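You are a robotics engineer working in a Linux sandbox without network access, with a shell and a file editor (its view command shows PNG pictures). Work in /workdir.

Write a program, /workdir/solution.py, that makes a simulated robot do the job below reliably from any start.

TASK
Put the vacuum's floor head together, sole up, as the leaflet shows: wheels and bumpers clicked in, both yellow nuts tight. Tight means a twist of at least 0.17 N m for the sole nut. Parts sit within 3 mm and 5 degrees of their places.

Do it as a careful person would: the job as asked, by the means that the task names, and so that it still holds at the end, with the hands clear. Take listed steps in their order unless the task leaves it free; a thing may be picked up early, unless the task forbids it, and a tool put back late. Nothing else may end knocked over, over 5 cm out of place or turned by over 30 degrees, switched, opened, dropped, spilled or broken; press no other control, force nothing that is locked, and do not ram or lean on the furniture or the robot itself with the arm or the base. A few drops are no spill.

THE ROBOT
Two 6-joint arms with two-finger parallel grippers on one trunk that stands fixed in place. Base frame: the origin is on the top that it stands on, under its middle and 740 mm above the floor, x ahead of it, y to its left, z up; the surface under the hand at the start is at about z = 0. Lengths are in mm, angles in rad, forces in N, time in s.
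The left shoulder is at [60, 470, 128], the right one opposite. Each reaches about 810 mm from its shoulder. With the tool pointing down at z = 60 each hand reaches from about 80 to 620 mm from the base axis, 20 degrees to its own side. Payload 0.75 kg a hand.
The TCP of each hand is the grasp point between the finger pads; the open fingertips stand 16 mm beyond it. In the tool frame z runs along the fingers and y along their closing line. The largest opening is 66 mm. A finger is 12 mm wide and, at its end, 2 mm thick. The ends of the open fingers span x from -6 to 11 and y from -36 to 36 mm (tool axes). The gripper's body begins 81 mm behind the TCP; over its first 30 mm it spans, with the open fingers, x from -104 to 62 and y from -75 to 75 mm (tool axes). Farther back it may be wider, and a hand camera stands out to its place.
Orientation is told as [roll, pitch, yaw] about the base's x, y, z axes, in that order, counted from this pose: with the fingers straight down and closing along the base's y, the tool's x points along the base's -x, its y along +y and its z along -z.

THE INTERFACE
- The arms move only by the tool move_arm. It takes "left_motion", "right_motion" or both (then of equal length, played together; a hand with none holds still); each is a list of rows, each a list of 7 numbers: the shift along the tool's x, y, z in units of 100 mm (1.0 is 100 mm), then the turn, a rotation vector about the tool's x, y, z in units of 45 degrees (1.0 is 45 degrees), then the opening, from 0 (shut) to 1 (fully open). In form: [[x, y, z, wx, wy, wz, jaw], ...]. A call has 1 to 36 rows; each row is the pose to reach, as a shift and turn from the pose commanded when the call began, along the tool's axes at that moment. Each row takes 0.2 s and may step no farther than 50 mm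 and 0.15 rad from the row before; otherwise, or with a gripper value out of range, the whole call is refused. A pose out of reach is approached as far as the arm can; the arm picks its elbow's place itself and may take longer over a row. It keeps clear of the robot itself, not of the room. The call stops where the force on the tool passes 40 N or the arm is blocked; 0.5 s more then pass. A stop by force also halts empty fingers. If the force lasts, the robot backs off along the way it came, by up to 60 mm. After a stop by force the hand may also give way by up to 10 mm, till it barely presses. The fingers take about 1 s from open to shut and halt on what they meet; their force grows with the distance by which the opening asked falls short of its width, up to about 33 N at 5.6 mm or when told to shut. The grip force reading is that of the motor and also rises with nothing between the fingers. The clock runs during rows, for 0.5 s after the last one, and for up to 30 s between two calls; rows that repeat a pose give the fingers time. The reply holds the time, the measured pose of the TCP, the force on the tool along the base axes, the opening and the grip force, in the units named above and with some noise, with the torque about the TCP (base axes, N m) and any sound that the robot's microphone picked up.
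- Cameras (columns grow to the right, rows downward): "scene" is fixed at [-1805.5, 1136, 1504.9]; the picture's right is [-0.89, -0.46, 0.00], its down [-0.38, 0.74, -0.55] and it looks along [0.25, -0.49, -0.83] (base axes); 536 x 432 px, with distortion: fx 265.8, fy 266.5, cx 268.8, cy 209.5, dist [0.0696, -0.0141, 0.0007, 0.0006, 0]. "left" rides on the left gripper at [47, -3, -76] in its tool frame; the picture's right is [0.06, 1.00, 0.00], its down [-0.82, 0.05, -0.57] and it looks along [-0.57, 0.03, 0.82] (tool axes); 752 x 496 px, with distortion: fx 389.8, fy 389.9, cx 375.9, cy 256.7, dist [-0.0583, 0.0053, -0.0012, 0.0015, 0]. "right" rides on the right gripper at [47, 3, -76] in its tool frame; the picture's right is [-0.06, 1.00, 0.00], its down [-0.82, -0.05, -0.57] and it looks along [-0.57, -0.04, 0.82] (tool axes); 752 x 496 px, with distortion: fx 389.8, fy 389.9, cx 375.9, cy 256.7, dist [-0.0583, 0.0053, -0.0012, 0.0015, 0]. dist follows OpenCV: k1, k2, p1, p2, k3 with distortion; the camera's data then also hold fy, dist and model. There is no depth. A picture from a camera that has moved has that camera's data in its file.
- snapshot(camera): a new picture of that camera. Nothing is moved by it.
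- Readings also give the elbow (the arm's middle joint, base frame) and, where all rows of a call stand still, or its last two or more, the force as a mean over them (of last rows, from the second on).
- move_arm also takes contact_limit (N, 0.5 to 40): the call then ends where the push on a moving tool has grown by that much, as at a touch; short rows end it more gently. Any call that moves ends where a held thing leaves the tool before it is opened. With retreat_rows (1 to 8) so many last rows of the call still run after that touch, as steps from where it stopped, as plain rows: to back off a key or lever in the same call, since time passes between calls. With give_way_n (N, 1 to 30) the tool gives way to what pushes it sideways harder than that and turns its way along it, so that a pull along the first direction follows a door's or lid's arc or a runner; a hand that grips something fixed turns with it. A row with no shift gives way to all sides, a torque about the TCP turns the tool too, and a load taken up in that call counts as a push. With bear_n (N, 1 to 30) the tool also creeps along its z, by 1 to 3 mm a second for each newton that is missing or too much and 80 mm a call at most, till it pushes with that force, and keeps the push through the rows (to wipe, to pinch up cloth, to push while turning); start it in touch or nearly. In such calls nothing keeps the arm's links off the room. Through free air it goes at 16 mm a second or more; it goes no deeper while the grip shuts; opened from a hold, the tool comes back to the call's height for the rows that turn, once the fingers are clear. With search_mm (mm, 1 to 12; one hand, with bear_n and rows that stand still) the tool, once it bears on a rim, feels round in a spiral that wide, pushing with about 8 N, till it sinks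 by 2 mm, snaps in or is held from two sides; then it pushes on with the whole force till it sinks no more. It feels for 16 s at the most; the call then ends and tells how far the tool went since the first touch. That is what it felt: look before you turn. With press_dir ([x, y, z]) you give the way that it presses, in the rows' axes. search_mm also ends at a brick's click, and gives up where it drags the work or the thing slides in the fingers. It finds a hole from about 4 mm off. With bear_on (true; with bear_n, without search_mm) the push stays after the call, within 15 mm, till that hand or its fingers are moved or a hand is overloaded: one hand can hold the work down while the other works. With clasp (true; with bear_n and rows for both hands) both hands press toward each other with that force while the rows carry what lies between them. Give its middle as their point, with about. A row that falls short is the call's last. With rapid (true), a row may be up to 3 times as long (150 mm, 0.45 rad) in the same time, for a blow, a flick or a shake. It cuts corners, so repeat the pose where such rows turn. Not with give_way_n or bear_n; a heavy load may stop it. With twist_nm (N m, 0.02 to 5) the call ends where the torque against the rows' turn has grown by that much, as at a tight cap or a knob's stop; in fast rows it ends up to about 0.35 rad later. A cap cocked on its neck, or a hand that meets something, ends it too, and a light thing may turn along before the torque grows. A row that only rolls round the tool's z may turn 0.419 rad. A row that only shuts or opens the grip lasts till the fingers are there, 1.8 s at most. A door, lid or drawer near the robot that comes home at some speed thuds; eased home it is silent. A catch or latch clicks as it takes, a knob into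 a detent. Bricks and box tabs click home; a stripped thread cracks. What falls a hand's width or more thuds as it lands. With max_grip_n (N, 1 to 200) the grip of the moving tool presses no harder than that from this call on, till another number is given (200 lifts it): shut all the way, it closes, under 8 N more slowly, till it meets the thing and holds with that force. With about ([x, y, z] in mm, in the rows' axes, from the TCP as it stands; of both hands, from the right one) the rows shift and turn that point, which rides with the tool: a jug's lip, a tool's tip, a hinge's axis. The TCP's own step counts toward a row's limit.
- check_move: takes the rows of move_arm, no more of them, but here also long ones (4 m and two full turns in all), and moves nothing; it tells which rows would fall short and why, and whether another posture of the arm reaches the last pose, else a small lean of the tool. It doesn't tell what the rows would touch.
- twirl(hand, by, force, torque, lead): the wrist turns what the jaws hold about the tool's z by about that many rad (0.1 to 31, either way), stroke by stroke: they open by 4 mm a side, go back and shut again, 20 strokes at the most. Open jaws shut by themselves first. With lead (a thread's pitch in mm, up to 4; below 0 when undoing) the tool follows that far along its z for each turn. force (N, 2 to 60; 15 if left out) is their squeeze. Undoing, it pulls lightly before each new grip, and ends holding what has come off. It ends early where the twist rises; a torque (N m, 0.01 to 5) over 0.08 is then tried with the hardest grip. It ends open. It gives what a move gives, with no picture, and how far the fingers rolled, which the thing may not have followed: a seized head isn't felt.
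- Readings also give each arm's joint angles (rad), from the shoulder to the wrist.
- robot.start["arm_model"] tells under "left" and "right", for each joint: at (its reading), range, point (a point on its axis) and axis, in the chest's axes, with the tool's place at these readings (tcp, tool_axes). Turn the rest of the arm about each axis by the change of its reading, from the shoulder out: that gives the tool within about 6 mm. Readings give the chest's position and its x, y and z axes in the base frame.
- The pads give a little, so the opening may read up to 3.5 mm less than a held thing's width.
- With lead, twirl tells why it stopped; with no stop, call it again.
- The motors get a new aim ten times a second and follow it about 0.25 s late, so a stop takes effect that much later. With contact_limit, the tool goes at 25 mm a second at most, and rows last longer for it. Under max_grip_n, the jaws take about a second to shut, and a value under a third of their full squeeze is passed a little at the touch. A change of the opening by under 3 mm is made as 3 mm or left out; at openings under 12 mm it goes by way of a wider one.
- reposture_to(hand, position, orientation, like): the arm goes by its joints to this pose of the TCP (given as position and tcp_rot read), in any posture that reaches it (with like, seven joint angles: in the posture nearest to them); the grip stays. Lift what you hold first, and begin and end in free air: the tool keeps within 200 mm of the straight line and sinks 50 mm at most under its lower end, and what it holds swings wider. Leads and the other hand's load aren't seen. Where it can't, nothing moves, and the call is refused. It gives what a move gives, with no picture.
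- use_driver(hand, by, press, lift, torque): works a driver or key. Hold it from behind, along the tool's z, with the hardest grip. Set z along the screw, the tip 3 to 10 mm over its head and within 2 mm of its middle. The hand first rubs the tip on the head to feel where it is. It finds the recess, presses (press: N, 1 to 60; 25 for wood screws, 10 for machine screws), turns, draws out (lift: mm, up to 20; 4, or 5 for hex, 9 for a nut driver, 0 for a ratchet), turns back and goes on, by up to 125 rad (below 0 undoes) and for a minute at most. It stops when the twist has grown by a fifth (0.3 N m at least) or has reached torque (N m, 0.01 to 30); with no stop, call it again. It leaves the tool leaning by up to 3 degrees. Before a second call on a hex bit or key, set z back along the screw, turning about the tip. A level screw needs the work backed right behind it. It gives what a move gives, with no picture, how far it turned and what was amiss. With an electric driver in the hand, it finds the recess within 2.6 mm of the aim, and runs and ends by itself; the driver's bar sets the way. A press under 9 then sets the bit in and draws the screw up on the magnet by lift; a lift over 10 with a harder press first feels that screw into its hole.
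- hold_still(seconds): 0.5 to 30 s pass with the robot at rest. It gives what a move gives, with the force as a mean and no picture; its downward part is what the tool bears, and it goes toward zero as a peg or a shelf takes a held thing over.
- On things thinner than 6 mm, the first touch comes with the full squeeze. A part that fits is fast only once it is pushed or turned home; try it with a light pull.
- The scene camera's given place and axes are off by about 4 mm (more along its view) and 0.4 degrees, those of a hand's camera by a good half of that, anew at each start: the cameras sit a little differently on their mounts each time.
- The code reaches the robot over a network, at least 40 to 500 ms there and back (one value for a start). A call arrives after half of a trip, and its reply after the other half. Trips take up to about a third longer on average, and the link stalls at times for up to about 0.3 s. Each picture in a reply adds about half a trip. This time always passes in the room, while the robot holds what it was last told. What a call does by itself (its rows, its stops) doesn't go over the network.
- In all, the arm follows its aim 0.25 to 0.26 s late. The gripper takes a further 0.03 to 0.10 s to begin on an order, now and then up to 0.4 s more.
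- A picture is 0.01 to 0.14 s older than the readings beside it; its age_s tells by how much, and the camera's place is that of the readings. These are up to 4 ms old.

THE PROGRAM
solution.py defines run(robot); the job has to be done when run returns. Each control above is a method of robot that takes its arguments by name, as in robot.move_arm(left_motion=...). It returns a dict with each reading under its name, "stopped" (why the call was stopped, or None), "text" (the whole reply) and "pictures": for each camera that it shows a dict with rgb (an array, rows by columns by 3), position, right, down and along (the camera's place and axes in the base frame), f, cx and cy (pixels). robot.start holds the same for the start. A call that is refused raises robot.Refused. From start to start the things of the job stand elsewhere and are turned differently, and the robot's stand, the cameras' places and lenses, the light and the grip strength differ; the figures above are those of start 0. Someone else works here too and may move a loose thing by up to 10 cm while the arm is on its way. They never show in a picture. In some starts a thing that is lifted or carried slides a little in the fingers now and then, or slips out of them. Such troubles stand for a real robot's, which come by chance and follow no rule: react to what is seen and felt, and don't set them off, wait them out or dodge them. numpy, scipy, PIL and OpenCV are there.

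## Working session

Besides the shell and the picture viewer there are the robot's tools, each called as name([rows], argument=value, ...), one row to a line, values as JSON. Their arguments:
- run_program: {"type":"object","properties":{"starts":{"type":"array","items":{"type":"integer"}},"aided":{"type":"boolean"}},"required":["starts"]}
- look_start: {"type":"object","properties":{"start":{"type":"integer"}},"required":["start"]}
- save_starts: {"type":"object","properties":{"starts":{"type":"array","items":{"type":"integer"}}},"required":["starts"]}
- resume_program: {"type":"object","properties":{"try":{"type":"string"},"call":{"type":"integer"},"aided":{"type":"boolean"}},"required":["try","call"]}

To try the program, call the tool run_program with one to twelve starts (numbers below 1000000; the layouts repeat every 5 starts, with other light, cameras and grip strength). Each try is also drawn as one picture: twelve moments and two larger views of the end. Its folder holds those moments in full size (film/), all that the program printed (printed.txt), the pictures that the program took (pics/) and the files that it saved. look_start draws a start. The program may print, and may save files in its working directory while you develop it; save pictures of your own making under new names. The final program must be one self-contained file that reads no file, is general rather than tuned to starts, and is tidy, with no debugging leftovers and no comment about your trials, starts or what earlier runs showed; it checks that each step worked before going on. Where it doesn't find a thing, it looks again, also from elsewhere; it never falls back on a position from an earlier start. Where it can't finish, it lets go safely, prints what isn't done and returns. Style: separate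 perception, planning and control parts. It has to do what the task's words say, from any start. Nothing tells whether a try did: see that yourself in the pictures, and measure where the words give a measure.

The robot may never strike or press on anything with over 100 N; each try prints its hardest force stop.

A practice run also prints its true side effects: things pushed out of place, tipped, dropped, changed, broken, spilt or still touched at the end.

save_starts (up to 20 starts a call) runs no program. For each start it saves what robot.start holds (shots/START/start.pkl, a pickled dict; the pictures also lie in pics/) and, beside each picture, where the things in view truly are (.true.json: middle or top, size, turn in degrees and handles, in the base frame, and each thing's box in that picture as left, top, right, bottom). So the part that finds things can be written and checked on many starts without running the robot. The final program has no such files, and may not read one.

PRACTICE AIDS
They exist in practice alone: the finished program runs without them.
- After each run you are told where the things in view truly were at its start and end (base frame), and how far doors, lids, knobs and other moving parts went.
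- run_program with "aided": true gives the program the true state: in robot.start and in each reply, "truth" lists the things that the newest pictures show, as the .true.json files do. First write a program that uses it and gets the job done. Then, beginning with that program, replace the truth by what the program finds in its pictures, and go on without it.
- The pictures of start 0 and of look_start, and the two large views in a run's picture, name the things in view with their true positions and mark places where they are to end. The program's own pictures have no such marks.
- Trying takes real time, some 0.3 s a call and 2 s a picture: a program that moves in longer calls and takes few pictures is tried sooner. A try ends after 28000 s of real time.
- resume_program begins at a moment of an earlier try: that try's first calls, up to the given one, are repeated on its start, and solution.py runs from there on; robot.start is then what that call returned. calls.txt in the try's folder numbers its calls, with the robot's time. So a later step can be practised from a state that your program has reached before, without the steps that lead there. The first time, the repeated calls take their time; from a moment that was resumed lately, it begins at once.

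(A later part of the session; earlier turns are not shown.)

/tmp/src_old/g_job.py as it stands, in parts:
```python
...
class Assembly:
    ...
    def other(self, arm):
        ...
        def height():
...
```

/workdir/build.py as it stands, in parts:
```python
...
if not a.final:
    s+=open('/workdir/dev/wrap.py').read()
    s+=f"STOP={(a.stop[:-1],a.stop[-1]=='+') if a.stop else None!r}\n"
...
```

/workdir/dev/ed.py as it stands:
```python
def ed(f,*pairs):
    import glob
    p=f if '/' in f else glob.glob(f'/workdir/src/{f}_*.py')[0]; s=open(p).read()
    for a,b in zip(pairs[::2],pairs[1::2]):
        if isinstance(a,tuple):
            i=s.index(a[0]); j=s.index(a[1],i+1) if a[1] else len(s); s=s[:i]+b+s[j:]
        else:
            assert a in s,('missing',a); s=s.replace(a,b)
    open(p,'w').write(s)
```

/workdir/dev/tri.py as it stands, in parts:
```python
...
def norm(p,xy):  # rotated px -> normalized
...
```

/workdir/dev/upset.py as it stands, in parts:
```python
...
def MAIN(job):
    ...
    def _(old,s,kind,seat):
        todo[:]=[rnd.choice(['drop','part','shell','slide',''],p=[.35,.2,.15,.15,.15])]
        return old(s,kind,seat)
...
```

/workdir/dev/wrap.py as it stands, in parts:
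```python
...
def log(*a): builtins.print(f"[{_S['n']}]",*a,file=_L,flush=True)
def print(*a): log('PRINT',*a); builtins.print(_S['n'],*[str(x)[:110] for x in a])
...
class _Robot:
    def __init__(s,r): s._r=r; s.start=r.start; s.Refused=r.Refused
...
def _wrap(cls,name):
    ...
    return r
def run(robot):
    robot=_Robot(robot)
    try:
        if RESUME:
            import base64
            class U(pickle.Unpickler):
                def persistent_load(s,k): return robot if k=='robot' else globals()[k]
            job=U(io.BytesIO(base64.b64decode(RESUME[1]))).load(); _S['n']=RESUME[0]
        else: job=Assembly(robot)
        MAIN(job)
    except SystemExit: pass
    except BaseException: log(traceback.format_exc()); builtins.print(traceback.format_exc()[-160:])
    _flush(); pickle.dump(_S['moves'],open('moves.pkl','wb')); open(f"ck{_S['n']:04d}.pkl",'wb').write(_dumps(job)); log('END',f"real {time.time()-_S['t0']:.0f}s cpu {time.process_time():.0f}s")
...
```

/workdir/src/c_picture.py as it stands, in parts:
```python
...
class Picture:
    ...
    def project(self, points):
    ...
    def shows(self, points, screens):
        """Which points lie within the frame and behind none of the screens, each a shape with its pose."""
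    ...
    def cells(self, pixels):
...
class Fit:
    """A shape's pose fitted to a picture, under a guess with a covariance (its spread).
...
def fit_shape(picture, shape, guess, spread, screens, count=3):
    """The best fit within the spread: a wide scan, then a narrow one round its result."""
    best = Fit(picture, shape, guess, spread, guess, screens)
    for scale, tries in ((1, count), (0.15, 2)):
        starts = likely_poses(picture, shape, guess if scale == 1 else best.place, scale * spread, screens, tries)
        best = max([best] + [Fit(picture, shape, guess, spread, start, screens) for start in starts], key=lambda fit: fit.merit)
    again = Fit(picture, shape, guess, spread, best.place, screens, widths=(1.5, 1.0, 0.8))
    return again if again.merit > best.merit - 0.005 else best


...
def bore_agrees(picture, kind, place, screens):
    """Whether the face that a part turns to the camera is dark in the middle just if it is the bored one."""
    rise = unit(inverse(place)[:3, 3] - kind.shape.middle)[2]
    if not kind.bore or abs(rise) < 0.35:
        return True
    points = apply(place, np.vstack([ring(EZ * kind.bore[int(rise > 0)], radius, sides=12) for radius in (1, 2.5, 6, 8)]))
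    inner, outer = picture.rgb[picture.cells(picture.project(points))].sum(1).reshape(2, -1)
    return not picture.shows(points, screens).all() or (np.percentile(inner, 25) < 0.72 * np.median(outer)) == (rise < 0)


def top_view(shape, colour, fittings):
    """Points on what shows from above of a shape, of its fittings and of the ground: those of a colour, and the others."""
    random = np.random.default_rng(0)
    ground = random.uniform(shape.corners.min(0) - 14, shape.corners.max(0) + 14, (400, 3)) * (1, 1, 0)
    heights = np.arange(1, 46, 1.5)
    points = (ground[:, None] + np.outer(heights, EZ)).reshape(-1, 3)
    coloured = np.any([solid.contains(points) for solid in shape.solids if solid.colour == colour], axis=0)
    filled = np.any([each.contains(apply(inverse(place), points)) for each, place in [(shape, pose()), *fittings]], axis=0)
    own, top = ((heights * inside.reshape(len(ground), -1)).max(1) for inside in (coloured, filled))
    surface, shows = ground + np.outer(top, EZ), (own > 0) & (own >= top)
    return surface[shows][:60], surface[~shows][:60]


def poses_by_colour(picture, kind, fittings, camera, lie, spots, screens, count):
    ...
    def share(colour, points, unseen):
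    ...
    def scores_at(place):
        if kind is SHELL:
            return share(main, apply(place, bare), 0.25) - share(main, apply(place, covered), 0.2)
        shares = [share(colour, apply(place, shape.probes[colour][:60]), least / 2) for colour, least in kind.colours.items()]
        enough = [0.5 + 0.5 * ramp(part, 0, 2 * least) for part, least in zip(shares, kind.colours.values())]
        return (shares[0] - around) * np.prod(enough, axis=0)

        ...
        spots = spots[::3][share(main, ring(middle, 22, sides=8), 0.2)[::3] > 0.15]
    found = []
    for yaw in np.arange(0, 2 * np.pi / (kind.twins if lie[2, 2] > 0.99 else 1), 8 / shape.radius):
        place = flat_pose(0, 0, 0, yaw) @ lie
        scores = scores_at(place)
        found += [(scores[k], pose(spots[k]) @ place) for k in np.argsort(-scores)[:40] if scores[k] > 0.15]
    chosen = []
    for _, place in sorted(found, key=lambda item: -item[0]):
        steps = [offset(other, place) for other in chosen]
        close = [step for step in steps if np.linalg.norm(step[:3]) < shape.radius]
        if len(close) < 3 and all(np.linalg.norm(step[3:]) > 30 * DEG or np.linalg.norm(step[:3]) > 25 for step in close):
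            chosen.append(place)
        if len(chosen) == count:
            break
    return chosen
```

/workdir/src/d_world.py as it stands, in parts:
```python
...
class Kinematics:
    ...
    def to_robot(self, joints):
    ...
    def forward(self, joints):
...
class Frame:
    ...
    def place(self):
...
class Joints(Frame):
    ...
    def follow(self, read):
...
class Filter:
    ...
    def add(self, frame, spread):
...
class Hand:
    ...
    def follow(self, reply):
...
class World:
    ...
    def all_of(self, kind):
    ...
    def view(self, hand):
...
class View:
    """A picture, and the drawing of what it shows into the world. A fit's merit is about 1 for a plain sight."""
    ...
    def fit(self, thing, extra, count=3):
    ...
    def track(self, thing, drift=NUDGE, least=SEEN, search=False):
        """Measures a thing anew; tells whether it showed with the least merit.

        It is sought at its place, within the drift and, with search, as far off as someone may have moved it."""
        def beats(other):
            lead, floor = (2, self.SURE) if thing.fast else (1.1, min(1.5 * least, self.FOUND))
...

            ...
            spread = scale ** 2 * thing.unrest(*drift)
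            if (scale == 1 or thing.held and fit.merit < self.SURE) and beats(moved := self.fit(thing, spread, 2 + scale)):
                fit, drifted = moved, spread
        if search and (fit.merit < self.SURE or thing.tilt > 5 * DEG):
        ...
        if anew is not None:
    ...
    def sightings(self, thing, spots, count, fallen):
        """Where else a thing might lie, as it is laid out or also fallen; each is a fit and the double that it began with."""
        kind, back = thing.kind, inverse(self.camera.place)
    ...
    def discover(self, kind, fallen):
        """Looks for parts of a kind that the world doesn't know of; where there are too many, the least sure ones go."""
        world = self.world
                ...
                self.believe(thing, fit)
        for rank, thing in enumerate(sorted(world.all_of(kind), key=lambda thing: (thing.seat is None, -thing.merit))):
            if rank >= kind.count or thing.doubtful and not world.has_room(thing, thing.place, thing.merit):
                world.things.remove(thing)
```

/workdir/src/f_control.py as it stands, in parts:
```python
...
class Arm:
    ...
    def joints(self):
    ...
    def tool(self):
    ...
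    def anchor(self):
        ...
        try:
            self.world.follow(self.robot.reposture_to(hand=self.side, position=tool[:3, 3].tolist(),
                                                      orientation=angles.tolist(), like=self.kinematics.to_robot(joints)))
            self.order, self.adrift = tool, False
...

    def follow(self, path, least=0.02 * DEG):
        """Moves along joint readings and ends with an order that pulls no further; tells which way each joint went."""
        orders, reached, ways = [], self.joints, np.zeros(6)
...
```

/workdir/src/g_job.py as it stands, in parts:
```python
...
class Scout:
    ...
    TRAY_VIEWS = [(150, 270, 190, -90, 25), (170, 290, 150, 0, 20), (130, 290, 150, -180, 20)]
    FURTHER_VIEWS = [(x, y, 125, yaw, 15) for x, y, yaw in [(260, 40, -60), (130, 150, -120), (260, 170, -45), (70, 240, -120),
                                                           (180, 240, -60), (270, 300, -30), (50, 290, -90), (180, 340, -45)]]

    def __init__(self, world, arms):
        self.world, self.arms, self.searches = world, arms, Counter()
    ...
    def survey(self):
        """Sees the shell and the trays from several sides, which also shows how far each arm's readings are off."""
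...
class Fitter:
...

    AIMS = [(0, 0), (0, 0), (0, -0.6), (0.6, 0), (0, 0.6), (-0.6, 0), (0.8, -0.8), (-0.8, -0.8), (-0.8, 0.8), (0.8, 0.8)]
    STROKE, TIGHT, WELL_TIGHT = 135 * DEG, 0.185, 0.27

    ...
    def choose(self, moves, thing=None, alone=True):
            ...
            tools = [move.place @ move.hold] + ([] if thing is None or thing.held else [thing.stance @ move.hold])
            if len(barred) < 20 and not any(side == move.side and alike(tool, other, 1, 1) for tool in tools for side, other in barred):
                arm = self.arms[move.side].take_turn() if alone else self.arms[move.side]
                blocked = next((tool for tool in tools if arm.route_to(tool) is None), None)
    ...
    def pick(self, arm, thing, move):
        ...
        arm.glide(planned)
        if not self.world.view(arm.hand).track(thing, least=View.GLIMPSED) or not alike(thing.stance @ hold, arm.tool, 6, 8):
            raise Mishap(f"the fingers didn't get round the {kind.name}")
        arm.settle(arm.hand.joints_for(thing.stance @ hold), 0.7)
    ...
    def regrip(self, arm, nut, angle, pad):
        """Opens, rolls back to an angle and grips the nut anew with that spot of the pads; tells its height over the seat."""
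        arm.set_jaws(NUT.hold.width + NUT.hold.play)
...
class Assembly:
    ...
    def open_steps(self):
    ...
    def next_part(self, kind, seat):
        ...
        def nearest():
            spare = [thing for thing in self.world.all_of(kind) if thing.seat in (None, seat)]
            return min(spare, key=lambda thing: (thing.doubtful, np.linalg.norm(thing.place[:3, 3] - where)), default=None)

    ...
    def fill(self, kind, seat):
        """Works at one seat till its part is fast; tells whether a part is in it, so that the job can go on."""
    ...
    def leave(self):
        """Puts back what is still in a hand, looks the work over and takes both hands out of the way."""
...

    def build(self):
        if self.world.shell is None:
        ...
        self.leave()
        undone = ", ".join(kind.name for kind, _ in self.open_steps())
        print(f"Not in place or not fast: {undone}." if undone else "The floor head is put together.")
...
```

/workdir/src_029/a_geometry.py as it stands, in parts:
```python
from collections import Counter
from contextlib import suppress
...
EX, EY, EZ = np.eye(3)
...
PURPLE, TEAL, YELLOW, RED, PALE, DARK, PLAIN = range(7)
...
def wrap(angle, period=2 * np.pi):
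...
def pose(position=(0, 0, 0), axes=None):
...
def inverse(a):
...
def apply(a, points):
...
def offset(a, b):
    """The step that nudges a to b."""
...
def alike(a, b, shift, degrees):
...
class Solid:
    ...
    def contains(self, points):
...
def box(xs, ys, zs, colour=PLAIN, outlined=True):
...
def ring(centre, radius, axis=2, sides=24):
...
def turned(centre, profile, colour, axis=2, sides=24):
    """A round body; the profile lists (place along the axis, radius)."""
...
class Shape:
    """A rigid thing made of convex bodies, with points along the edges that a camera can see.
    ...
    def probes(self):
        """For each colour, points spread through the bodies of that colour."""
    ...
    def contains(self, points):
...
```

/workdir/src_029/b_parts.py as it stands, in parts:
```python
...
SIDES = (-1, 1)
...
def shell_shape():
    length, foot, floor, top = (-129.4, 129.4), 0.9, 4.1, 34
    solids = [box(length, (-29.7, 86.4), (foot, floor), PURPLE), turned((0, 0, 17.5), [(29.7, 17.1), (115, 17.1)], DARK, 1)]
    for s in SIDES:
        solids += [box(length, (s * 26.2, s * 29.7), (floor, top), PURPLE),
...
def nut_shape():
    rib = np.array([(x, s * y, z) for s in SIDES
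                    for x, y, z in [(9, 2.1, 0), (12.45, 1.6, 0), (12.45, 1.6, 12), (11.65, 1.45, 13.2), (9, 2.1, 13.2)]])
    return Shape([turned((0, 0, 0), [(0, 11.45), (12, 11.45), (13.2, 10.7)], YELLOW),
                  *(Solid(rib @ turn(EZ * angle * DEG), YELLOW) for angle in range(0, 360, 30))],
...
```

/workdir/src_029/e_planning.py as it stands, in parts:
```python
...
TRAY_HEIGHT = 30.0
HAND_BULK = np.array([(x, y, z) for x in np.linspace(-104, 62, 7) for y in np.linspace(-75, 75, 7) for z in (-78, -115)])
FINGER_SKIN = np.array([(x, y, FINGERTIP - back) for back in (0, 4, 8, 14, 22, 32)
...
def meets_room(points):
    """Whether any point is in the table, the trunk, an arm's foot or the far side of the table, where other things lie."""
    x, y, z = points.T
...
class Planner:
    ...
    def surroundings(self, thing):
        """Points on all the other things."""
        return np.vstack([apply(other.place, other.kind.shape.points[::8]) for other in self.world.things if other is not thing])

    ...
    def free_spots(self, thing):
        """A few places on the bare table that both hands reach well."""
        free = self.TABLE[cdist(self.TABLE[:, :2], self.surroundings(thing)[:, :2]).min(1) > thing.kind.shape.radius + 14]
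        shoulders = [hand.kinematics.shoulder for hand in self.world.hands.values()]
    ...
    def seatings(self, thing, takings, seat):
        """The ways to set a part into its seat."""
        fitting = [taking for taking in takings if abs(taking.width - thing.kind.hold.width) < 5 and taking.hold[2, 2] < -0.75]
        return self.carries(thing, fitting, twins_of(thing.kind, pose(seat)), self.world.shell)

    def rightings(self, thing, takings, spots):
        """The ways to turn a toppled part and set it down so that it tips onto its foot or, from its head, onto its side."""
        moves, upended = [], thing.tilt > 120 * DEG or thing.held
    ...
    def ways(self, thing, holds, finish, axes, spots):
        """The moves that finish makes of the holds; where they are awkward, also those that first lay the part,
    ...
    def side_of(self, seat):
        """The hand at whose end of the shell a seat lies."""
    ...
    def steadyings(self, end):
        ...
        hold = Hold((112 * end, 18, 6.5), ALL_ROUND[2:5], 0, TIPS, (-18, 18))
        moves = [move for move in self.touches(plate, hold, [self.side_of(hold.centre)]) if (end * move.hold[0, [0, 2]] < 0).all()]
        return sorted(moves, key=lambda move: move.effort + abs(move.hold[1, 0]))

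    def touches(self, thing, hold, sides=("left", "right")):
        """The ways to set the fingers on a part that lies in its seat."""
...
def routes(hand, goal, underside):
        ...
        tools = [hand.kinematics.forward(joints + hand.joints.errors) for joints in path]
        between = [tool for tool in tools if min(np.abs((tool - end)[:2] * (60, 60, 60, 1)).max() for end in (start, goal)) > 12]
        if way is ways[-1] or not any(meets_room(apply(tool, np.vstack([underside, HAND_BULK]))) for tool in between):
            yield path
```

```bash
cd /workdir && cat > /tmp/e.py <<'E'
exec(open('dev/ed.py').read())
ed('a','from collections import Counter','''"""Puts the vacuum's floor head together, sole up, in the leaflet's order.

Perception fits the parts' shapes to the pictures of the hand cameras and keeps one estimate of where the parts
and the hands truly are. Planning chooses hands, holds and routes from that estimate. Control carries them out,
and after each step looks, feels or listens whether it has worked.
"""
from collections import Counter''')
ed('b','''    solids = [box(length, (-29.7, 86.4), (foot, floor), PURPLE), turned((0, 0, 17.5), [(29.7, 17.1), (115, 17.1)], DARK, 1)]''',
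'''    solids = [box(length, (-29.7, 86.4), (foot, floor), PURPLE),
              turned((0, 0, 17.5), [(29.7, 17.1), (115, 17.1)], DARK, 1)]''',
('    rib = np.array(','    return Shape([turned((0, 0, 0), [(0, 11.45)'),'''    flank = [(9, 2.1, 0), (12.45, 1.6, 0), (12.45, 1.6, 12), (11.65, 1.45, 13.2), (9, 2.1, 13.2)]
    rib = np.array([(x, s * y, z) for s in SIDES for x, y, z in flank])
''')
ed('c','''        best = max([best] + [Fit(picture, shape, guess, spread, start, screens) for start in starts], key=lambda fit: fit.merit)
''','''        fits = [Fit(picture, shape, guess, spread, start, screens) for start in starts]
        best = max([best, *fits], key=lambda fit: fit.merit)
''',
('    points = apply(place, np.vstack([ring(EZ * kind.bore','def top_view'),'''    face = EZ * kind.bore[int(rise > 0)]
    points = apply(place, np.vstack([ring(face, radius, sides=12) for radius in (1, 2.5, 6, 8)]))
    inner, outer = picture.rgb[picture.cells(picture.project(points))].sum(1).reshape(2, -1)
    dark = np.percentile(inner, 25) < 0.72 * np.median(outer)
    return not picture.shows(points, screens).all() or dark == (rise < 0)


''',
'''    """Points on what shows from above of a shape, of its fittings and of the ground: those of a colour, and the others."""''',
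'''    """Points that show from above, on a shape, its fittings and the ground: those of a colour, and the others."""''',
'''    filled = np.any([each.contains(apply(inverse(place), points)) for each, place in [(shape, pose()), *fittings]], axis=0)
''','''    bodies = [(shape, pose()), *fittings]
    filled = np.any([each.contains(apply(inverse(place), points)) for each, place in bodies], axis=0)
''',
'''        shares = [share(colour, apply(place, shape.probes[colour][:60]), least / 2) for colour, least in kind.colours.items()]''',
'''        shares = [share(colour, apply(place, shape.probes[colour][:60]), least / 2)
                  for colour, least in kind.colours.items()]''',
('        steps = [offset(other, place) for other in chosen]','            chosen.append(place)'),
'''        close = [other for other in chosen if alike(other, place, shape.radius, 360)]
        if len(close) < 3 and not any(alike(other, place, 25, 30) for other in close):
''')
ed('d','''            if (scale == 1 or thing.held and fit.merit < self.SURE) and beats(moved := self.fit(thing, spread, 2 + scale)):
''','''            worth_trying = scale == 1 or thing.held and fit.merit < self.SURE
            if worth_trying and beats(moved := self.fit(thing, spread, 2 + scale)):
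''',
'''"""Where else a thing might lie, as it is laid out or also fallen; each is a fit and the double that it began with."""''',
'''"""Where else a thing might lie, as laid out or also fallen; each is a fit and the double it began with."""''',
'''"""Looks for parts of a kind that the world doesn't know of; where there are too many, the least sure ones go."""''',
'''"""Looks for parts of a kind that aren't known yet; where there are too many, the least sure ones go."""''',
'''        for rank, thing in enumerate(sorted(world.all_of(kind), key=lambda thing: (thing.seat is None, -thing.merit))):
''','''        surest_first = sorted(world.all_of(kind), key=lambda each: (each.seat is None, -each.merit))
        for rank, thing in enumerate(surest_first):
''')
ed('e','''HAND_BULK = np.array([(x, y, z) for x in np.linspace(-104, 62, 7) for y in np.linspace(-75, 75, 7) for z in (-78, -115)])''',
'''HAND_BULK = np.array(list(product(np.linspace(-104, 62, 7), np.linspace(-75, 75, 7), (-78, -115))))''',
'''"""Whether any point is in the table, the trunk, an arm's foot or the far side of the table, where other things lie."""''',
'''"""Whether any point is in the table, the trunk, an arm's foot or among the things at the table's far side."""''',
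'''        return np.vstack([apply(other.place, other.kind.shape.points[::8]) for other in self.world.things if other is not thing])''',
'''        others = [other for other in self.world.things if other is not thing]
        return np.vstack([apply(other.place, other.kind.shape.points[::8]) for other in others])''',
'''        free = self.TABLE[cdist(self.TABLE[:, :2], self.surroundings(thing)[:, :2]).min(1) > thing.kind.shape.radius + 14]''',
'''        room = cdist(self.TABLE[:, :2], self.surroundings(thing)[:, :2]).min(1)
        free = self.TABLE[room > thing.kind.shape.radius + 14]''',
'''        fitting = [taking for taking in takings if abs(taking.width - thing.kind.hold.width) < 5 and taking.hold[2, 2] < -0.75]''',
'''        fitting = [taking for taking in takings
                   if abs(taking.width - thing.kind.hold.width) < 5 and taking.hold[2, 2] < -0.75]''',
'''"""The ways to turn a toppled part and set it down so that it tips onto its foot or, from its head, onto its side."""''',
'''"""The ways to set a toppled part down so that it tips onto its foot or, from its head, onto its side."""''',
'''        moves = [move for move in self.touches(plate, hold, [self.side_of(hold.centre)]) if (end * move.hold[0, [0, 2]] < 0).all()]''',
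'''        moves = [move for move in self.touches(plate, hold, [self.side_of(hold.centre)])
                 if (end * move.hold[0, [0, 2]] < 0).all()]''',
'''        between = [tool for tool in tools if min(np.abs((tool - end)[:2] * (60, 60, 60, 1)).max() for end in (start, goal)) > 12]
        if way is ways[-1] or not any(meets_room(apply(tool, np.vstack([underside, HAND_BULK]))) for tool in between):''',
'''        between = [tool for tool in tools
                   if min(np.abs((tool - end)[:2] * (60, 60, 60, 1)).max() for end in (start, goal)) > 12]
        if way is ways[-1] or not any(meets_room(apply(tool, np.vstack([underside, HAND_BULK]))) for tool in between):''')
ed('f','''"""Moves along joint readings and ends with an order that pulls no further; tells which way each joint went."""''',
'''"""Moves along joint readings and ends with an order that pulls no more; tells how each joint went."""''')
ed('g',('    FURTHER_VIEWS =','    def __init__(self, world, arms)'),'''    FURTHER_VIEWS = [(260, 40, 125, -60, 15), (130, 150, 125, -120, 15), (260, 170, 125, -45, 15),
                     (70, 240, 125, -120, 15), (180, 240, 125, -60, 15), (270, 300, 125, -30, 15),
                     (50, 290, 125, -90, 15), (180, 340, 125, -45, 15)]

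''',
'''(0, 0.6), (-0.6, 0), (0.8, -0.8)''','''(0, 0.6), (-0.6, 0),
            (0.8, -0.8)''',
'''            if len(barred) < 20 and not any(side == move.side and alike(tool, other, 1, 1) for tool in tools for side, other in barred):
''','''            ruled_out = any(side == move.side and alike(tool, other, 1, 1) for tool in tools for side, other in barred)
            if len(barred) < 20 and not ruled_out:
''',
'''        if not self.world.view(arm.hand).track(thing, least=View.GLIMPSED) or not alike(thing.stance @ hold, arm.tool, 6, 8):
''','''        seen = self.world.view(arm.hand).track(thing, least=View.GLIMPSED)
        if not seen or not alike(thing.stance @ hold, arm.tool, 6, 8):
''',
'''"""Opens, rolls back to an angle and grips the nut anew with that spot of the pads; tells its height over the seat."""''',
'''"""Opens, rolls back to an angle and grips the nut anew with that spot of the pads; tells its height."""''',
'''            return min(spare, key=lambda thing: (thing.doubtful, np.linalg.norm(thing.place[:3, 3] - where)), default=None)''',
'''            spare.sort(key=lambda thing: (thing.doubtful, np.linalg.norm(thing.place[:3, 3] - where)))
            return next(iter(spare), None)''',
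('    def build(self):','        undone ='),'''    def work(self):
        if self.world.shell is None:
            self.scout.survey()
        for kind, seat in self.open_steps():
            if self.world.shell is None or not self.fill(kind, seat):
                break

    def build(self):
        try:
            self.work()
        except Exception as error:
            print(f"Giving up after an unforeseen fault: {error!r}")
        self.leave()
''')
ed('dev/wrap.py','def run(robot):','''@_wrap(Assembly,'work')
def _(old,s):
    try: old(s)
    except Exception: log(traceback.format_exc()); raise
def run(robot):''')
E
python3 /tmp/e.py; awk 'length>120 {print FILENAME":"FNR": "$0}' src/*.py; python3 - <<'E'
import ast,glob,re,collections
s=''.join(open(f).read() for f in sorted(glob.glob('/workdir/src/*.py')))
t=ast.parse(s)
defs=set()
for n in ast.walk(t):
    if isinstance(n,(ast.FunctionDef,ast.ClassDef)): defs.add(n.name)
    if isinstance(n,ast.Name) and isinstance(n.ctx,ast.Store): defs.add(n.id)
    if isinstance(n,ast.Attribute) and isinstance(n.ctx,ast.Store): defs.add(n.attr)
    if isinstance(n,ast.alias): defs.add(n.asname or n.name)
uses=collections.Counter([n.id for n in ast.walk(t) if isinstance(n,ast.Name) and isinstance(n.ctx,ast.Load)]+[n.attr for n in ast.walk(t) if isinstance(n,ast.Attribute) and isinstance(n.ctx,ast.Load)])
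print('unused',[d for d in defs if not uses[d]])
for f in ast.walk(t):
    if isinstance(f,ast.FunctionDef):
        st={n.id for n in ast.walk(f) if isinstance(n,ast.Name) and isinstance(n.ctx,ast.Store)}|{a.arg for a in f.args.args}
        ld={n.id for n in ast.walk(f) if isinstance(n,ast.Name) and isinstance(n.ctx,ast.Load)}
        if st-ld-{'_','self'}: print(f.name,st-ld-{'_','self'})
E
```

```text
src/f_control.py:85:                                                       orientation=angles.tolist(), like=self.kinematics.to_robot(joints)))
src/g_job.py:255:             bulk = np.vstack([apply(arm.kinematics.forward(joints + arm.hand.joints.errors), HAND_BULK) for joints in path])
unused ['_']
```

```bash
cd /workdir && cat > /tmp/e.py <<'E'
exec(open('dev/ed.py').read())
ed('f',('        try:\n            self.world.follow(self.robot.reposture_to','    def follow(self, path'),'''        try:
            reply = self.robot.reposture_to(hand=self.side, position=tool[:3, 3].tolist(), orientation=angles.tolist(),
                                            like=self.kinematics.to_robot(joints))
        except self.robot.Refused:
            self.adrift = True
        else:
            self.world.follow(reply)
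            self.order, self.adrift = tool, False

''')
ed('g','''            bulk = np.vstack([apply(arm.kinematics.forward(joints + arm.hand.joints.errors), HAND_BULK) for joints in path])
''','''            tools = [arm.kinematics.forward(joints + arm.hand.joints.errors) for joints in path]
            bulk = np.vstack([apply(tool, HAND_BULK) for tool in tools])
''')
ed('dev/upset.py',"p=[.35,.2,.15,.15,.15]","p=[.2,.2,.25,.15,.2]")
E
python3 /tmp/e.py; awk 'length>120 {print FILENAME":"FNR": "$0}' src/*.py; python3 build.py --main dev/upset.py; df -h /workdir | tail -1
```

```text
/dev/vda        252G   10G   72G  13% /
```

run_program(starts=[34,35,37,39,43,44,45,46], aided=true)

```text
start 34: the program ran to its end; ended at 2040 s after 1061 calls; force stops 0; side effects: none; picture: runs/031_start34/film.png
truly, at the start (base frame, mm): floor head shell middle [205.0, 9.0, 18.0], turned -81.0 degrees; brush roll middle [146.0, 236.0, 26.0], turned 5.0 degrees; sole plate middle [124.0, -244.0, 19.0], turned 3.0 degrees; rubber bumper middle [249.0, 325.0, 16.0], turned -85.0 degrees; floor head leaflet middle [440.0, 55.0, 133.0], turned -86.0 degrees; brush roll tray middle [142.0, 281.0, 15.0], turned -85.0 degrees; sole plate tray middle [125.0, -263.0, 11.0], turned -87.0 degrees; yellow tea towel middle [454.0, 401.0, 28.0], its own corners [[438.0, 371.0, 1.0], [396.0, 317.0, 8.0], [480.0, 339.0, 1.0], [473.0, 569.0, 1.0]], 21% lying open; orange t-shirt middle [424.0, -354.0, 35.0], its own corners (two of the hem, then the upper outer ends) [[322.0, -374.0, 2.0], [415.0, -390.0, 2.0], [498.0, -423.0, 3.0], [388.0, -259.0, 1.0]], the middle of its top edge [527.0, -322.0, 9.0], 23% lying open
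truly, at the end (base frame, mm): floor head shell middle [187.0, -1.0, 18.0], turned -89.0 degrees; bearing block middle [153.0, -109.0, 19.0], turned 91.0 degrees; bearing block middle [149.0, 105.0, 19.0], turned -89.0 degrees; brush roll middle [151.0, -2.0, 22.0], turned -89.0 degrees; sole plate middle [174.0, 0.0, 31.0], turned -89.0 degrees; rear wheel middle [214.0, 108.0, 25.0], turned -89.0 degrees; sole nut middle [215.0, 51.0, 32.0], turned 17.0 degrees; rubber bumper middle [115.0, -108.0, 20.0], turned -89.0 degrees; sole nut middle [217.0, -53.0, 32.0], turned 22.0 degrees; rubber bumper middle [111.0, 102.0, 20.0], turned -88.0 degrees; brush roll tray middle [141.0, 281.0, 15.0], turned -85.0 degrees; sole plate tray middle [124.0, -263.0, 11.0], turned -87.0 degrees; orange t-shirt middle [424.0, -354.0, 35.0], its own corners (two of the hem, then the upper outer ends) [[322.0, -374.0, 2.0], [415.0, -390.0, 2.0], [498.0, -423.0, 3.0], [388.0, -259.0, 1.0]], the middle of its top edge [527.0, -322.0, 9.0], 23% lying open; yellow tea towel middle [454.0, 401.0, 28.0], its own corners [[438.0, 371.0, 1.0], [396.0, 317.0, 8.0], [480.0, 339.0, 1.0], [473.0, 569.0, 1.0]], 21% lying open; floor head leaflet middle [447.0, 53.0, 133.0], turned -84.0 degrees
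59 Trying again, as DROP bearing block.
158 SHIFT brush roll 70
165 Trying again, as the brush roll is no longer where it was.
221 Trying again, as DROP wheel.
299 Trying again, as DROP wheel.
355 SHIFT shell 74
358 Trying again, as the shell doesn't show where it was.
491 SHIFT shell 26
494 Trying again, as the sole plate has slid, or the shell has been moved.
547 SHIFT nut 32
552 Trying again, as the nut has been moved.
746 The nut took a twist of 0.29 N m.
834 SLIDE nut
837 Trying again, as the nut has slid, or the shell has been moved.
1041 The nut took a twist of 0.26 N m.
1061 The floor head is put together.

start 35: the program ran to its end; ended at 1724 s after 940 calls; force stops 0; side effects: none; picture: runs/031_start35/film.png
truly, at the start (base frame, mm): floor head shell middle [162.0, -5.0, 18.0], turned -88.0 degrees; brush roll middle [141.0, 234.0, 26.0], turned 3.0 degrees; sole plate middle [164.0, -252.0, 19.0], turned 0.0 degrees; rubber bumper middle [247.0, 318.0, 16.0], turned -87.0 degrees; floor head leaflet middle [464.0, 52.0, 133.0], turned -85.0 degrees; yellow tea towel middle [454.0, 400.0, 28.0], its own corners [[438.0, 371.0, 1.0], [396.0, 317.0, 8.0], [480.0, 339.0, 1.0], [473.0, 569.0, 1.0]], 21% lying open; sole plate tray middle [164.0, -271.0, 11.0], turned -90.0 degrees; brush roll tray middle [139.0, 278.0, 15.0], turned -87.0 degrees; orange t-shirt middle [424.0, -354.0, 35.0], its own corners (two of the hem, then the upper outer ends) [[322.0, -375.0, 2.0], [415.0, -391.0, 2.0], [498.0, -423.0, 3.0], [387.0, -259.0, 1.0]], the middle of its top edge [527.0, -322.0, 9.0], 23% lying open
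truly, at the end (base frame, mm): floor head shell middle [151.0, -7.0, 18.0], turned -93.0 degrees; bearing block middle [111.0, -112.0, 19.0], turned 87.0 degrees; bearing block middle [121.0, 101.0, 19.0], turned -93.0 degrees; brush roll middle [116.0, -5.0, 22.0], turned -93.0 degrees; sole plate middle [139.0, -5.0, 31.0], turned -93.0 degrees; rear wheel middle [186.0, 100.0, 25.0], turned -93.0 degrees; rear wheel middle [175.0, -118.0, 25.0], turned 87.0 degrees; sole nut middle [183.0, 43.0, 32.0], turned -7.0 degrees; rubber bumper middle [73.0, -108.0, 20.0], turned -93.0 degrees; sole nut middle [178.0, -61.0, 32.0], turned 35.0 degrees; rubber bumper middle [83.0, 101.0, 20.0], turned -94.0 degrees; sole plate tray middle [164.0, -271.0, 11.0], turned -90.0 degrees; brush roll tray middle [139.0, 279.0, 15.0], turned -87.0 degrees; orange t-shirt middle [424.0, -354.0, 35.0], its own corners (two of the hem, then the upper outer ends) [[322.0, -375.0, 2.0], [415.0, -391.0, 2.0], [498.0, -423.0, 3.0], [387.0, -259.0, 1.0]], the middle of its top edge [527.0, -322.0, 9.0], 23% lying open; yellow tea towel middle [454.0, 400.0, 28.0], its own corners [[438.0, 371.0, 1.0], [396.0, 317.0, 8.0], [480.0, 339.0, 1.0], [473.0, 569.0, 1.0]], 21% lying open; floor head leaflet middle [464.0, 52.0, 133.0], turned -85.0 degrees
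52 SHIFT shell 38
55 Trying again, as the bearing block has slid, or the shell has been moved.
96 SHIFT shell 55
122 Trying again, as the bearing block has slid, or the shell has been moved.
167 Trying again, as DROP brush roll.
231 SHIFT shell 41
235 Trying again, as the wheel has slid, or the shell has been moved.
291 SHIFT shell 49
294 Trying again, as the wheel has slid, or the shell has been moved.
332 SHIFT bumper 74
337 Trying again, as the bumper has been moved.
400 SHIFT shell 31
403 Trying again, as the bumper has slid, or the shell has been moved.
456 SHIFT shell 36
459 Trying again, as the sole plate has slid, or the shell has been moved.
689 The nut took a twist of 0.25 N m.
711 SHIFT shell 73
714 Trying again, as the nut has slid, or the shell has been moved.
920 The nut took a twist of 0.23 N m.
940 The floor head is put together.

start 37: the program ran to its end; ended at 1697 s after 915 calls; force stops 0; side effects: none; picture: runs/031_start37/film.png
truly, at the start (base frame, mm): floor head shell middle [167.0, 7.0, 18.0], turned -97.0 degrees; brush roll middle [134.0, 233.0, 26.0], turned 2.0 degrees; sole plate middle [170.0, -249.0, 19.0], turned -3.0 degrees; rubber bumper middle [242.0, 316.0, 16.0], turned -88.0 degrees; floor head leaflet middle [470.0, 63.0, 133.0], turned -90.0 degrees; yellow tea towel middle [454.0, 400.0, 28.0], its own corners [[438.0, 371.0, 1.0], [396.0, 317.0, 8.0], [480.0, 339.0, 1.0], [473.0, 569.0, 1.0]], 21% lying open; brush roll tray middle [133.0, 278.0, 15.0], turned -88.0 degrees; sole plate tray middle [169.0, -267.0, 11.0], turned -93.0 degrees; orange t-shirt middle [424.0, -354.0, 35.0], its own corners (two of the hem, then the upper outer ends) [[322.0, -375.0, 2.0], [415.0, -391.0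, 2.0], [498.0, -423.0, 3.0], [387.0, -259.0, 1.0]], the middle of its top edge [527.0, -322.0, 9.0], 23% lying open
truly, at the end (base frame, mm): floor head shell middle [146.0, 10.0, 18.0], turned -96.0 degrees; bearing block middle [98.0, -92.0, 19.0], turned 84.0 degrees; bearing block middle [122.0, 121.0, 19.0], turned -96.0 degrees; brush roll middle [111.0, 14.0, 22.0], turned -96.0 degrees; sole plate middle [134.0, 13.0, 31.0], turned -97.0 degrees; rear wheel middle [187.0, 115.0, 25.0], turned -97.0 degrees; rear wheel middle [163.0, -101.0, 25.0], turned 84.0 degrees; sole nut middle [169.0, -45.0, 32.0], turned 38.0 degrees; rubber bumper middle [61.0, -86.0, 20.0], turned -97.0 degrees; sole nut middle [181.0, 59.0, 32.0], turned 89.0 degrees; rubber bumper middle [84.0, 123.0, 20.0], turned -98.0 degrees; sole plate tray middle [169.0, -267.0, 11.0], turned -93.0 degrees; brush roll tray middle [131.0, 279.0, 15.0], turned -88.0 degrees; orange t-shirt middle [424.0, -354.0, 35.0], its own corners (two of the hem, then the upper outer ends) [[322.0, -375.0, 2.0], [415.0, -391.0, 2.0], [498.0, -423.0, 3.0], [387.0, -259.0, 1.0]], the middle of its top edge [527.0, -322.0, 9.0], 23% lying open; yellow tea towel middle [454.0, 400.0, 28.0], its own corners [[438.0, 371.0, 1.0], [396.0, 317.0, 8.0], [480.0, 339.0, 1.0], [473.0, 569.0, 1.0]], 21% lying open; floor head leaflet middle [470.0, 63.0, 133.0], turned -90.0 degrees
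55 Trying again, as DROP bearing block.
102 SHIFT shell 56
106 Trying again, as the bearing block has slid, or the shell has been moved.
131 SHIFT brush roll 35
136 Trying again, as the brush roll has been moved.
176 SLIDE wheel
225 SHIFT shell 77
228 Trying again, as the shell doesn't show where it was.
287 SHIFT shell 77
290 Trying again, as the bumper has slid, or the shell has been moved.
345 SLIDE bumper
386 Trying again, as DROP sole plate.
438 Trying again, as DROP nut.
647 The nut took a twist of 0.30 N m.
668 SLIDE nut
671 Trying again, as the nut has slid, or the shell has been moved.
895 The nut took a twist of 0.22 N m.
915 The floor head is put together.

start 39: the program ran to its end; ended at 1986 s after 978 calls; force stops 0; side effects: none; picture: runs/031_start39/film.png
truly, at the start (base frame, mm): floor head shell middle [205.0, 9.0, 18.0], turned -81.0 degrees; brush roll middle [146.0, 236.0, 26.0], turned 5.0 degrees; sole plate middle [124.0, -244.0, 19.0], turned 3.0 degrees; floor head leaflet middle [440.0, 55.0, 133.0], turned -86.0 degrees; yellow tea towel middle [454.0, 400.0, 28.0], its own corners [[438.0, 371.0, 1.0], [396.0, 317.0, 8.0], [480.0, 339.0, 1.0], [473.0, 569.0, 1.0]], 21% lying open; orange t-shirt middle [424.0, -354.0, 35.0], its own corners (two of the hem, then the upper outer ends) [[322.0, -375.0, 2.0], [415.0, -391.0, 2.0], [498.0, -423.0, 3.0], [387.0, -259.0, 1.0]], the middle of its top edge [527.0, -322.0, 9.0], 23% lying open; sole plate tray middle [124.0, -263.0, 11.0], turned -87.0 degrees; brush roll tray middle [142.0, 281.0, 15.0], turned -85.0 degrees
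truly, at the end (base frame, mm): floor head shell middle [191.0, 3.0, 18.0], turned -87.0 degrees; bearing block middle [162.0, -105.0, 19.0], turned 93.0 degrees; bearing block middle [149.0, 108.0, 19.0], turned -87.0 degrees; brush roll middle [156.0, 2.0, 22.0], turned -87.0 degrees; sole plate middle [179.0, 4.0, 31.0], turned -88.0 degrees; rear wheel middle [215.0, 114.0, 25.0], turned -87.0 degrees; rear wheel middle [226.0, -104.0, 25.0], turned 93.0 degrees; sole nut middle [218.0, 57.0, 32.0], turned 63.0 degrees; rubber bumper middle [123.0, -106.0, 20.0], turned -86.0 degrees; sole nut middle [223.0, -47.0, 32.0], turned 9.0 degrees; rubber bumper middle [112.0, 104.0, 20.0], turned -86.0 degrees; brush roll tray middle [141.0, 283.0, 15.0], turned -85.0 degrees; sole plate tray middle [124.0, -263.0, 11.0], turned -87.0 degrees; orange t-shirt middle [424.0, -354.0, 35.0], its own corners (two of the hem, then the upper outer ends) [[322.0, -375.0, 2.0], [415.0, -391.0, 2.0], [498.0, -423.0, 3.0], [387.0, -259.0, 1.0]], the middle of its top edge [527.0, -322.0, 9.0], 23% lying open; yellow tea towel middle [454.0, 400.0, 28.0], its own corners [[438.0, 371.0, 1.0], [396.0, 317.0, 8.0], [480.0, 339.0, 1.0], [473.0, 569.0, 1.0]], 21% lying open; floor head leaflet middle [440.0, 55.0, 133.0], turned -86.0 degrees
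81 SHIFT shell 49
107 Trying again, as the shell doesn't show where it was.
150 Trying again, as DROP brush roll.
165 Trying again, as the brush roll has been moved.
242 SHIFT wheel 90
249 Trying again, as the wheel has been moved.
307 Trying again, as DROP bumper.
376 SHIFT shell 71
379 Trying again, as the bumper has slid, or the shell has been moved.
427 SHIFT sole plate 44
432 Trying again, as the sole plate has been moved.
483 SHIFT shell 54
486 Trying again, as the shell doesn't show where it was.
693 The nut took a twist of 0.24 N m.
701 SHIFT nut 47
708 Trying again, as the nut has been moved.
958 The nut took a twist of 0.20 N m.
978 The floor head is put together.

start 43: the program ran to its end; ended at 1871 s after 1004 calls; force stops 0; side effects: none; picture: runs/031_start43/film.png
truly, at the start (base frame, mm): floor head shell middle [206.0, 28.0, 18.0], turned -103.0 degrees; brush roll middle [128.0, 235.0, 26.0], turned -2.0 degrees; sole plate middle [157.0, -242.0, 19.0], turned -7.0 degrees; rubber bumper middle [240.0, 312.0, 16.0], turned -92.0 degrees; floor head leaflet middle [447.0, 3.0, 133.0], turned -87.0 degrees; sole plate tray middle [154.0, -260.0, 11.0], turned -97.0 degrees; yellow tea towel middle [454.0, 400.0, 28.0], its own corners [[438.0, 371.0, 1.0], [396.0, 317.0, 8.0], [480.0, 339.0, 1.0], [473.0, 569.0, 1.0]], 21% lying open; brush roll tray middle [129.0, 280.0, 15.0], turned -92.0 degrees; orange t-shirt middle [424.0, -354.0, 35.0], its own corners (two of the hem, then the upper outer ends) [[322.0, -375.0, 2.0], [415.0, -391.0, 2.0], [498.0, -423.0, 3.0], [387.0, -259.0, 1.0]], the middle of its top edge [527.0, -322.0, 9.0], 23% lying open
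truly, at the end (base frame, mm): floor head shell middle [187.0, 29.0, 18.0], turned -108.0 degrees; bearing block middle [120.0, -61.0, 19.0], turned 72.0 degrees; bearing block middle [186.0, 142.0, 19.0], turned -108.0 degrees; brush roll middle [153.0, 40.0, 22.0], turned -108.0 degrees; sole plate middle [175.0, 34.0, 31.0], turned -108.0 degrees; rear wheel middle [248.0, 124.0, 25.0], turned -108.0 degrees; sole nut middle [231.0, 70.0, 32.0], turned 0.0 degrees; rubber bumper middle [85.0, -48.0, 20.0], turned -108.0 degrees; sole nut middle [199.0, -29.0, 32.0], turned -3.0 degrees; rubber bumper middle [149.0, 152.0, 20.0], turned -108.0 degrees; sole plate tray middle [154.0, -260.0, 11.0], turned -97.0 degrees; brush roll tray middle [127.0, 280.0, 15.0], turned -91.0 degrees; orange t-shirt middle [424.0, -354.0, 35.0], its own corners (two of the hem, then the upper outer ends) [[322.0, -375.0, 2.0], [415.0, -391.0, 2.0], [498.0, -423.0, 3.0], [387.0, -259.0, 1.0]], the middle of its top edge [527.0, -322.0, 9.0], 23% lying open; yellow tea towel middle [454.0, 400.0, 28.0], its own corners [[438.0, 371.0, 1.0], [396.0, 317.0, 8.0], [480.0, 339.0, 1.0], [473.0, 569.0, 1.0]], 21% lying open; floor head leaflet middle [447.0, 3.0, 133.0], turned -87.0 degrees
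52 SHIFT shell 73
55 Trying again, as the shell doesn't show where it was.
94 SHIFT shell 72
98 Trying again, as the bearing block has slid, or the shell has been moved.
152 SHIFT shell 60
155 Trying again, as the shell doesn't show where it was.
194 Trying again, as DROP wheel.
258 SHIFT wheel 66
265 Trying again, as the wheel has been moved.
320 SHIFT shell 79
323 Trying again, as the shell doesn't show where it was.
434 SLIDE bumper
475 SHIFT shell 66
479 Trying again, as the shell doesn't show where it was.
742 The nut took a twist of 0.30 N m.
767 SHIFT shell 55
796 Trying again, as the shell doesn't show where it was.
983 The nut took a twist of 0.28 N m.
1004 The floor head is put together.

start 44: the program ran to its end; ended at 1916 s after 1050 calls; force stops 0; side effects: none; picture: runs/031_start44/film.png
truly, at the start (base frame, mm): floor head shell middle [205.0, 9.0, 18.0], turned -81.0 degrees; brush roll middle [146.0, 236.0, 26.0], turned 5.0 degrees; sole plate middle [124.0, -244.0, 19.0], turned 3.0 degrees; rubber bumper middle [28.0, -335.0, 16.0], turned 3.0 degrees; rubber bumper middle [249.0, 325.0, 16.0], turned -85.0 degrees; floor head leaflet middle [440.0, 55.0, 133.0], turned -86.0 degrees; yellow tea towel middle [454.0, 400.0, 28.0], its own corners [[438.0, 371.0, 1.0], [396.0, 317.0, 8.0], [480.0, 339.0, 1.0], [473.0, 569.0, 1.0]], 21% lying open; sole plate tray middle [124.0, -263.0, 11.0], turned -87.0 degrees; brush roll tray middle [142.0, 281.0, 15.0], turned -85.0 degrees; orange t-shirt middle [424.0, -354.0, 35.0], its own corners (two of the hem, then the upper outer ends) [[322.0, -375.0, 2.0], [415.0, -391.0, 2.0], [498.0, -423.0, 3.0], [387.0, -259.0, 1.0]], the middle of its top edge [527.0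, -322.0, 9.0], 23% lying open
truly, at the end (base frame, mm): floor head shell middle [184.0, 0.0, 18.0], turned -87.0 degrees; bearing block middle [154.0, -109.0, 19.0], turned 93.0 degrees; bearing block middle [144.0, 105.0, 19.0], turned -88.0 degrees; brush roll middle [150.0, -1.0, 22.0], turned -87.0 degrees; sole plate middle [172.0, 0.0, 31.0], turned -88.0 degrees; rear wheel middle [209.0, 110.0, 25.0], turned -88.0 degrees; rear wheel middle [219.0, -108.0, 25.0], turned 93.0 degrees; sole nut middle [216.0, -51.0, 32.0], turned -9.0 degrees; rubber bumper middle [116.0, -109.0, 20.0], turned -88.0 degrees; sole nut middle [211.0, 53.0, 32.0], turned 56.0 degrees; rubber bumper middle [106.0, 101.0, 20.0], turned -88.0 degrees; brush roll tray middle [141.0, 281.0, 15.0], turned -85.0 degrees; sole plate tray middle [124.0, -263.0, 11.0], turned -87.0 degrees; orange t-shirt middle [424.0, -354.0, 35.0], its own corners (two of the hem, then the upper outer ends) [[322.0, -375.0, 2.0], [415.0, -391.0, 2.0], [498.0, -423.0, 3.0], [387.0, -259.0, 1.0]], the middle of its top edge [527.0, -322.0, 9.0], 23% lying open; yellow tea towel middle [454.0, 400.0, 28.0], its own corners [[438.0, 371.0, 1.0], [396.0, 317.0, 8.0], [480.0, 339.0, 1.0], [473.0, 569.0, 1.0]], 21% lying open; floor head leaflet middle [440.0, 55.0, 133.0], turned -86.0 degrees
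58 Trying again, as DROP bearing block.
106 SHIFT shell 82
132 Trying again, as the shell doesn't show where it was.
172 SHIFT shell 47
175 Trying again, as the shell doesn't show where it was.
320 SHIFT bumper 34
325 Trying again, as the bumper has been moved.
370 SHIFT bumper 96
377 Trying again, as the bumper has been moved.
466 SHIFT shell 74
470 Trying again, as the shell doesn't show where it was.
503 SHIFT nut 81
776 The nut took a twist of 0.26 N m.
791 Trying again, as the nut has been moved.
811 SHIFT shell 32
814 Trying again, as the nut has slid, or the shell has been moved.
1030 The nut took a twist of 0.24 N m.
1050 The floor head is put together.

start 45: the program ran to its end; ended at 1524 s after 952 calls; force stops 0; side effects: none; picture: runs/031_start45/film.png
truly, at the start (base frame, mm): floor head shell middle [162.0, -5.0, 18.0], turned -88.0 degrees; brush roll middle [141.0, 234.0, 26.0], turned 3.0 degrees; sole plate middle [164.0, -252.0, 19.0], turned 0.0 degrees; rubber bumper middle [247.0, 318.0, 16.0], turned -87.0 degrees; floor head leaflet middle [464.0, 52.0, 133.0], turned -85.0 degrees; yellow tea towel middle [454.0, 401.0, 28.0], its own corners [[438.0, 371.0, 1.0], [396.0, 317.0, 8.0], [480.0, 339.0, 1.0], [473.0, 569.0, 1.0]], 21% lying open; brush roll tray middle [139.0, 278.0, 15.0], turned -87.0 degrees; sole plate tray middle [164.0, -271.0, 11.0], turned -90.0 degrees; orange t-shirt middle [424.0, -354.0, 35.0], its own corners (two of the hem, then the upper outer ends) [[322.0, -374.0, 2.0], [415.0, -390.0, 2.0], [498.0, -423.0, 3.0], [388.0, -259.0, 1.0]], the middle of its top edge [527.0, -322.0, 9.0], 23% lying open
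truly, at the end (base frame, mm): floor head shell middle [147.0, -10.0, 18.0], turned -91.0 degrees; bearing block middle [111.0, -115.0, 19.0], turned 89.0 degrees; bearing block middle [113.0, 99.0, 19.0], turned -91.0 degrees; brush roll middle [112.0, -8.0, 22.0], turned -90.0 degrees; sole plate middle [135.0, -8.0, 31.0], turned -91.0 degrees; rear wheel middle [179.0, 99.0, 25.0], turned -91.0 degrees; rear wheel middle [175.0, -119.0, 25.0], turned 89.0 degrees; sole nut middle [178.0, 42.0, 32.0], turned 2.0 degrees; rubber bumper middle [72.0, -113.0, 20.0], turned -91.0 degrees; sole nut middle [176.0, -62.0, 32.0], turned 44.0 degrees; rubber bumper middle [76.0, 97.0, 20.0], turned -90.0 degrees; sole plate tray middle [164.0, -271.0, 11.0], turned -90.0 degrees; brush roll tray middle [138.0, 279.0, 15.0], turned -87.0 degrees; orange t-shirt middle [424.0, -354.0, 35.0], its own corners (two of the hem, then the upper outer ends) [[322.0, -374.0, 2.0], [415.0, -390.0, 2.0], [498.0, -423.0, 3.0], [388.0, -259.0, 1.0]], the middle of its top edge [527.0, -322.0, 9.0], 23% lying open; yellow tea towel middle [454.0, 401.0, 28.0], its own corners [[438.0, 371.0, 1.0], [396.0, 317.0, 8.0], [480.0, 339.0, 1.0], [473.0, 569.0, 1.0]], 21% lying open; floor head leaflet middle [464.0, 52.0, 133.0], turned -85.0 degrees
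42 SHIFT bearing block 98
47 Trying again, as the bearing block has been moved.
93 Trying again, as DROP bearing block.
244 SLIDE wheel
283 SHIFT shell 66
286 Trying again, as the shell doesn't show where it was.
344 SHIFT shell 76
347 Trying again, as the bumper has slid, or the shell has been moved.
400 Trying again, as the sole plate has been moved.
668 The nut took a twist of 0.23 N m.
689 SHIFT shell 72
692 Trying again, as the shell doesn't show where it was.
932 The nut took a twist of 0.25 N m.
952 The floor head is put together.

start 46: the program ran to its end; ended at 1539 s after 934 calls; force stops 0; side effects: none; picture: runs/031_start46/film.png
truly, at the start (base frame, mm): floor head shell middle [171.0, 28.0, 18.0], turned -96.0 degrees; brush roll middle [141.0, 233.0, 26.0], turned 1.0 degrees; sole plate middle [137.0, -230.0, 19.0], turned 7.0 degrees; floor head leaflet middle [447.0, 14.0, 133.0], turned -94.0 degrees; yellow tea towel middle [454.0, 401.0, 28.0], its own corners [[438.0, 371.0, 1.0], [396.0, 317.0, 8.0], [480.0, 339.0, 1.0], [473.0, 569.0, 1.0]], 21% lying open; sole plate tray middle [139.0, -248.0, 11.0], turned -83.0 degrees; brush roll tray middle [140.0, 278.0, 15.0], turned -89.0 degrees; orange t-shirt middle [424.0, -354.0, 35.0], its own corners (two of the hem, then the upper outer ends) [[322.0, -374.0, 2.0], [415.0, -390.0, 2.0], [498.0, -423.0, 3.0], [388.0, -259.0, 1.0]], the middle of its top edge [527.0, -322.0, 9.0], 23% lying open
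truly, at the end (base frame, mm): floor head shell middle [160.0, 26.0, 18.0], turned -100.0 degrees; bearing block middle [106.0, -73.0, 19.0], turned 81.0 degrees; bearing block middle [144.0, 137.0, 19.0], turned -100.0 degrees; brush roll middle [125.0, 32.0, 22.0], turned -100.0 degrees; sole plate middle [148.0, 29.0, 31.0], turned -100.0 degrees; rear wheel middle [208.0, 128.0, 25.0], turned -100.0 degrees; rear wheel middle [170.0, -87.0, 25.0], turned 80.0 degrees; sole nut middle [198.0, 72.0, 32.0], turned -14.0 degrees; rubber bumper middle [69.0, -65.0, 20.0], turned -100.0 degrees; sole nut middle [180.0, -31.0, 32.0], turned 31.0 degrees; rubber bumper middle [105.0, 142.0, 20.0], turned -99.0 degrees; brush roll tray middle [140.0, 278.0, 15.0], turned -89.0 degrees; sole plate tray middle [139.0, -248.0, 11.0], turned -83.0 degrees; orange t-shirt middle [424.0, -354.0, 35.0], its own corners (two of the hem, then the upper outer ends) [[322.0, -374.0, 2.0], [415.0, -390.0, 2.0], [498.0, -423.0, 3.0], [388.0, -259.0, 1.0]], the middle of its top edge [527.0, -322.0, 9.0], 23% lying open; yellow tea towel middle [454.0, 401.0, 28.0], its own corners [[438.0, 371.0, 1.0], [396.0, 317.0, 8.0], [480.0, 339.0, 1.0], [473.0, 569.0, 1.0]], 21% lying open; floor head leaflet middle [447.0, 14.0, 133.0], turned -94.0 degrees
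71 SHIFT bearing block 71
76 Trying again, as the bearing block has been moved.
131 SLIDE brush roll
238 SHIFT bumper 56
243 Trying again, as the bumper has been moved.
252 Trying again, as the bumper is no longer where it was.
317 SLIDE bumper
320 Trying again, as the bumper has slid, or the shell has been moved.
404 SLIDE sole plate
432 Trying again, as DROP nut.
668 The nut took a twist of 0.26 N m.
689 SHIFT shell 40
716 Trying again, as the nut has slid, or the shell has been moved.
914 The nut took a twist of 0.27 N m.
934 The floor head is put together.
```

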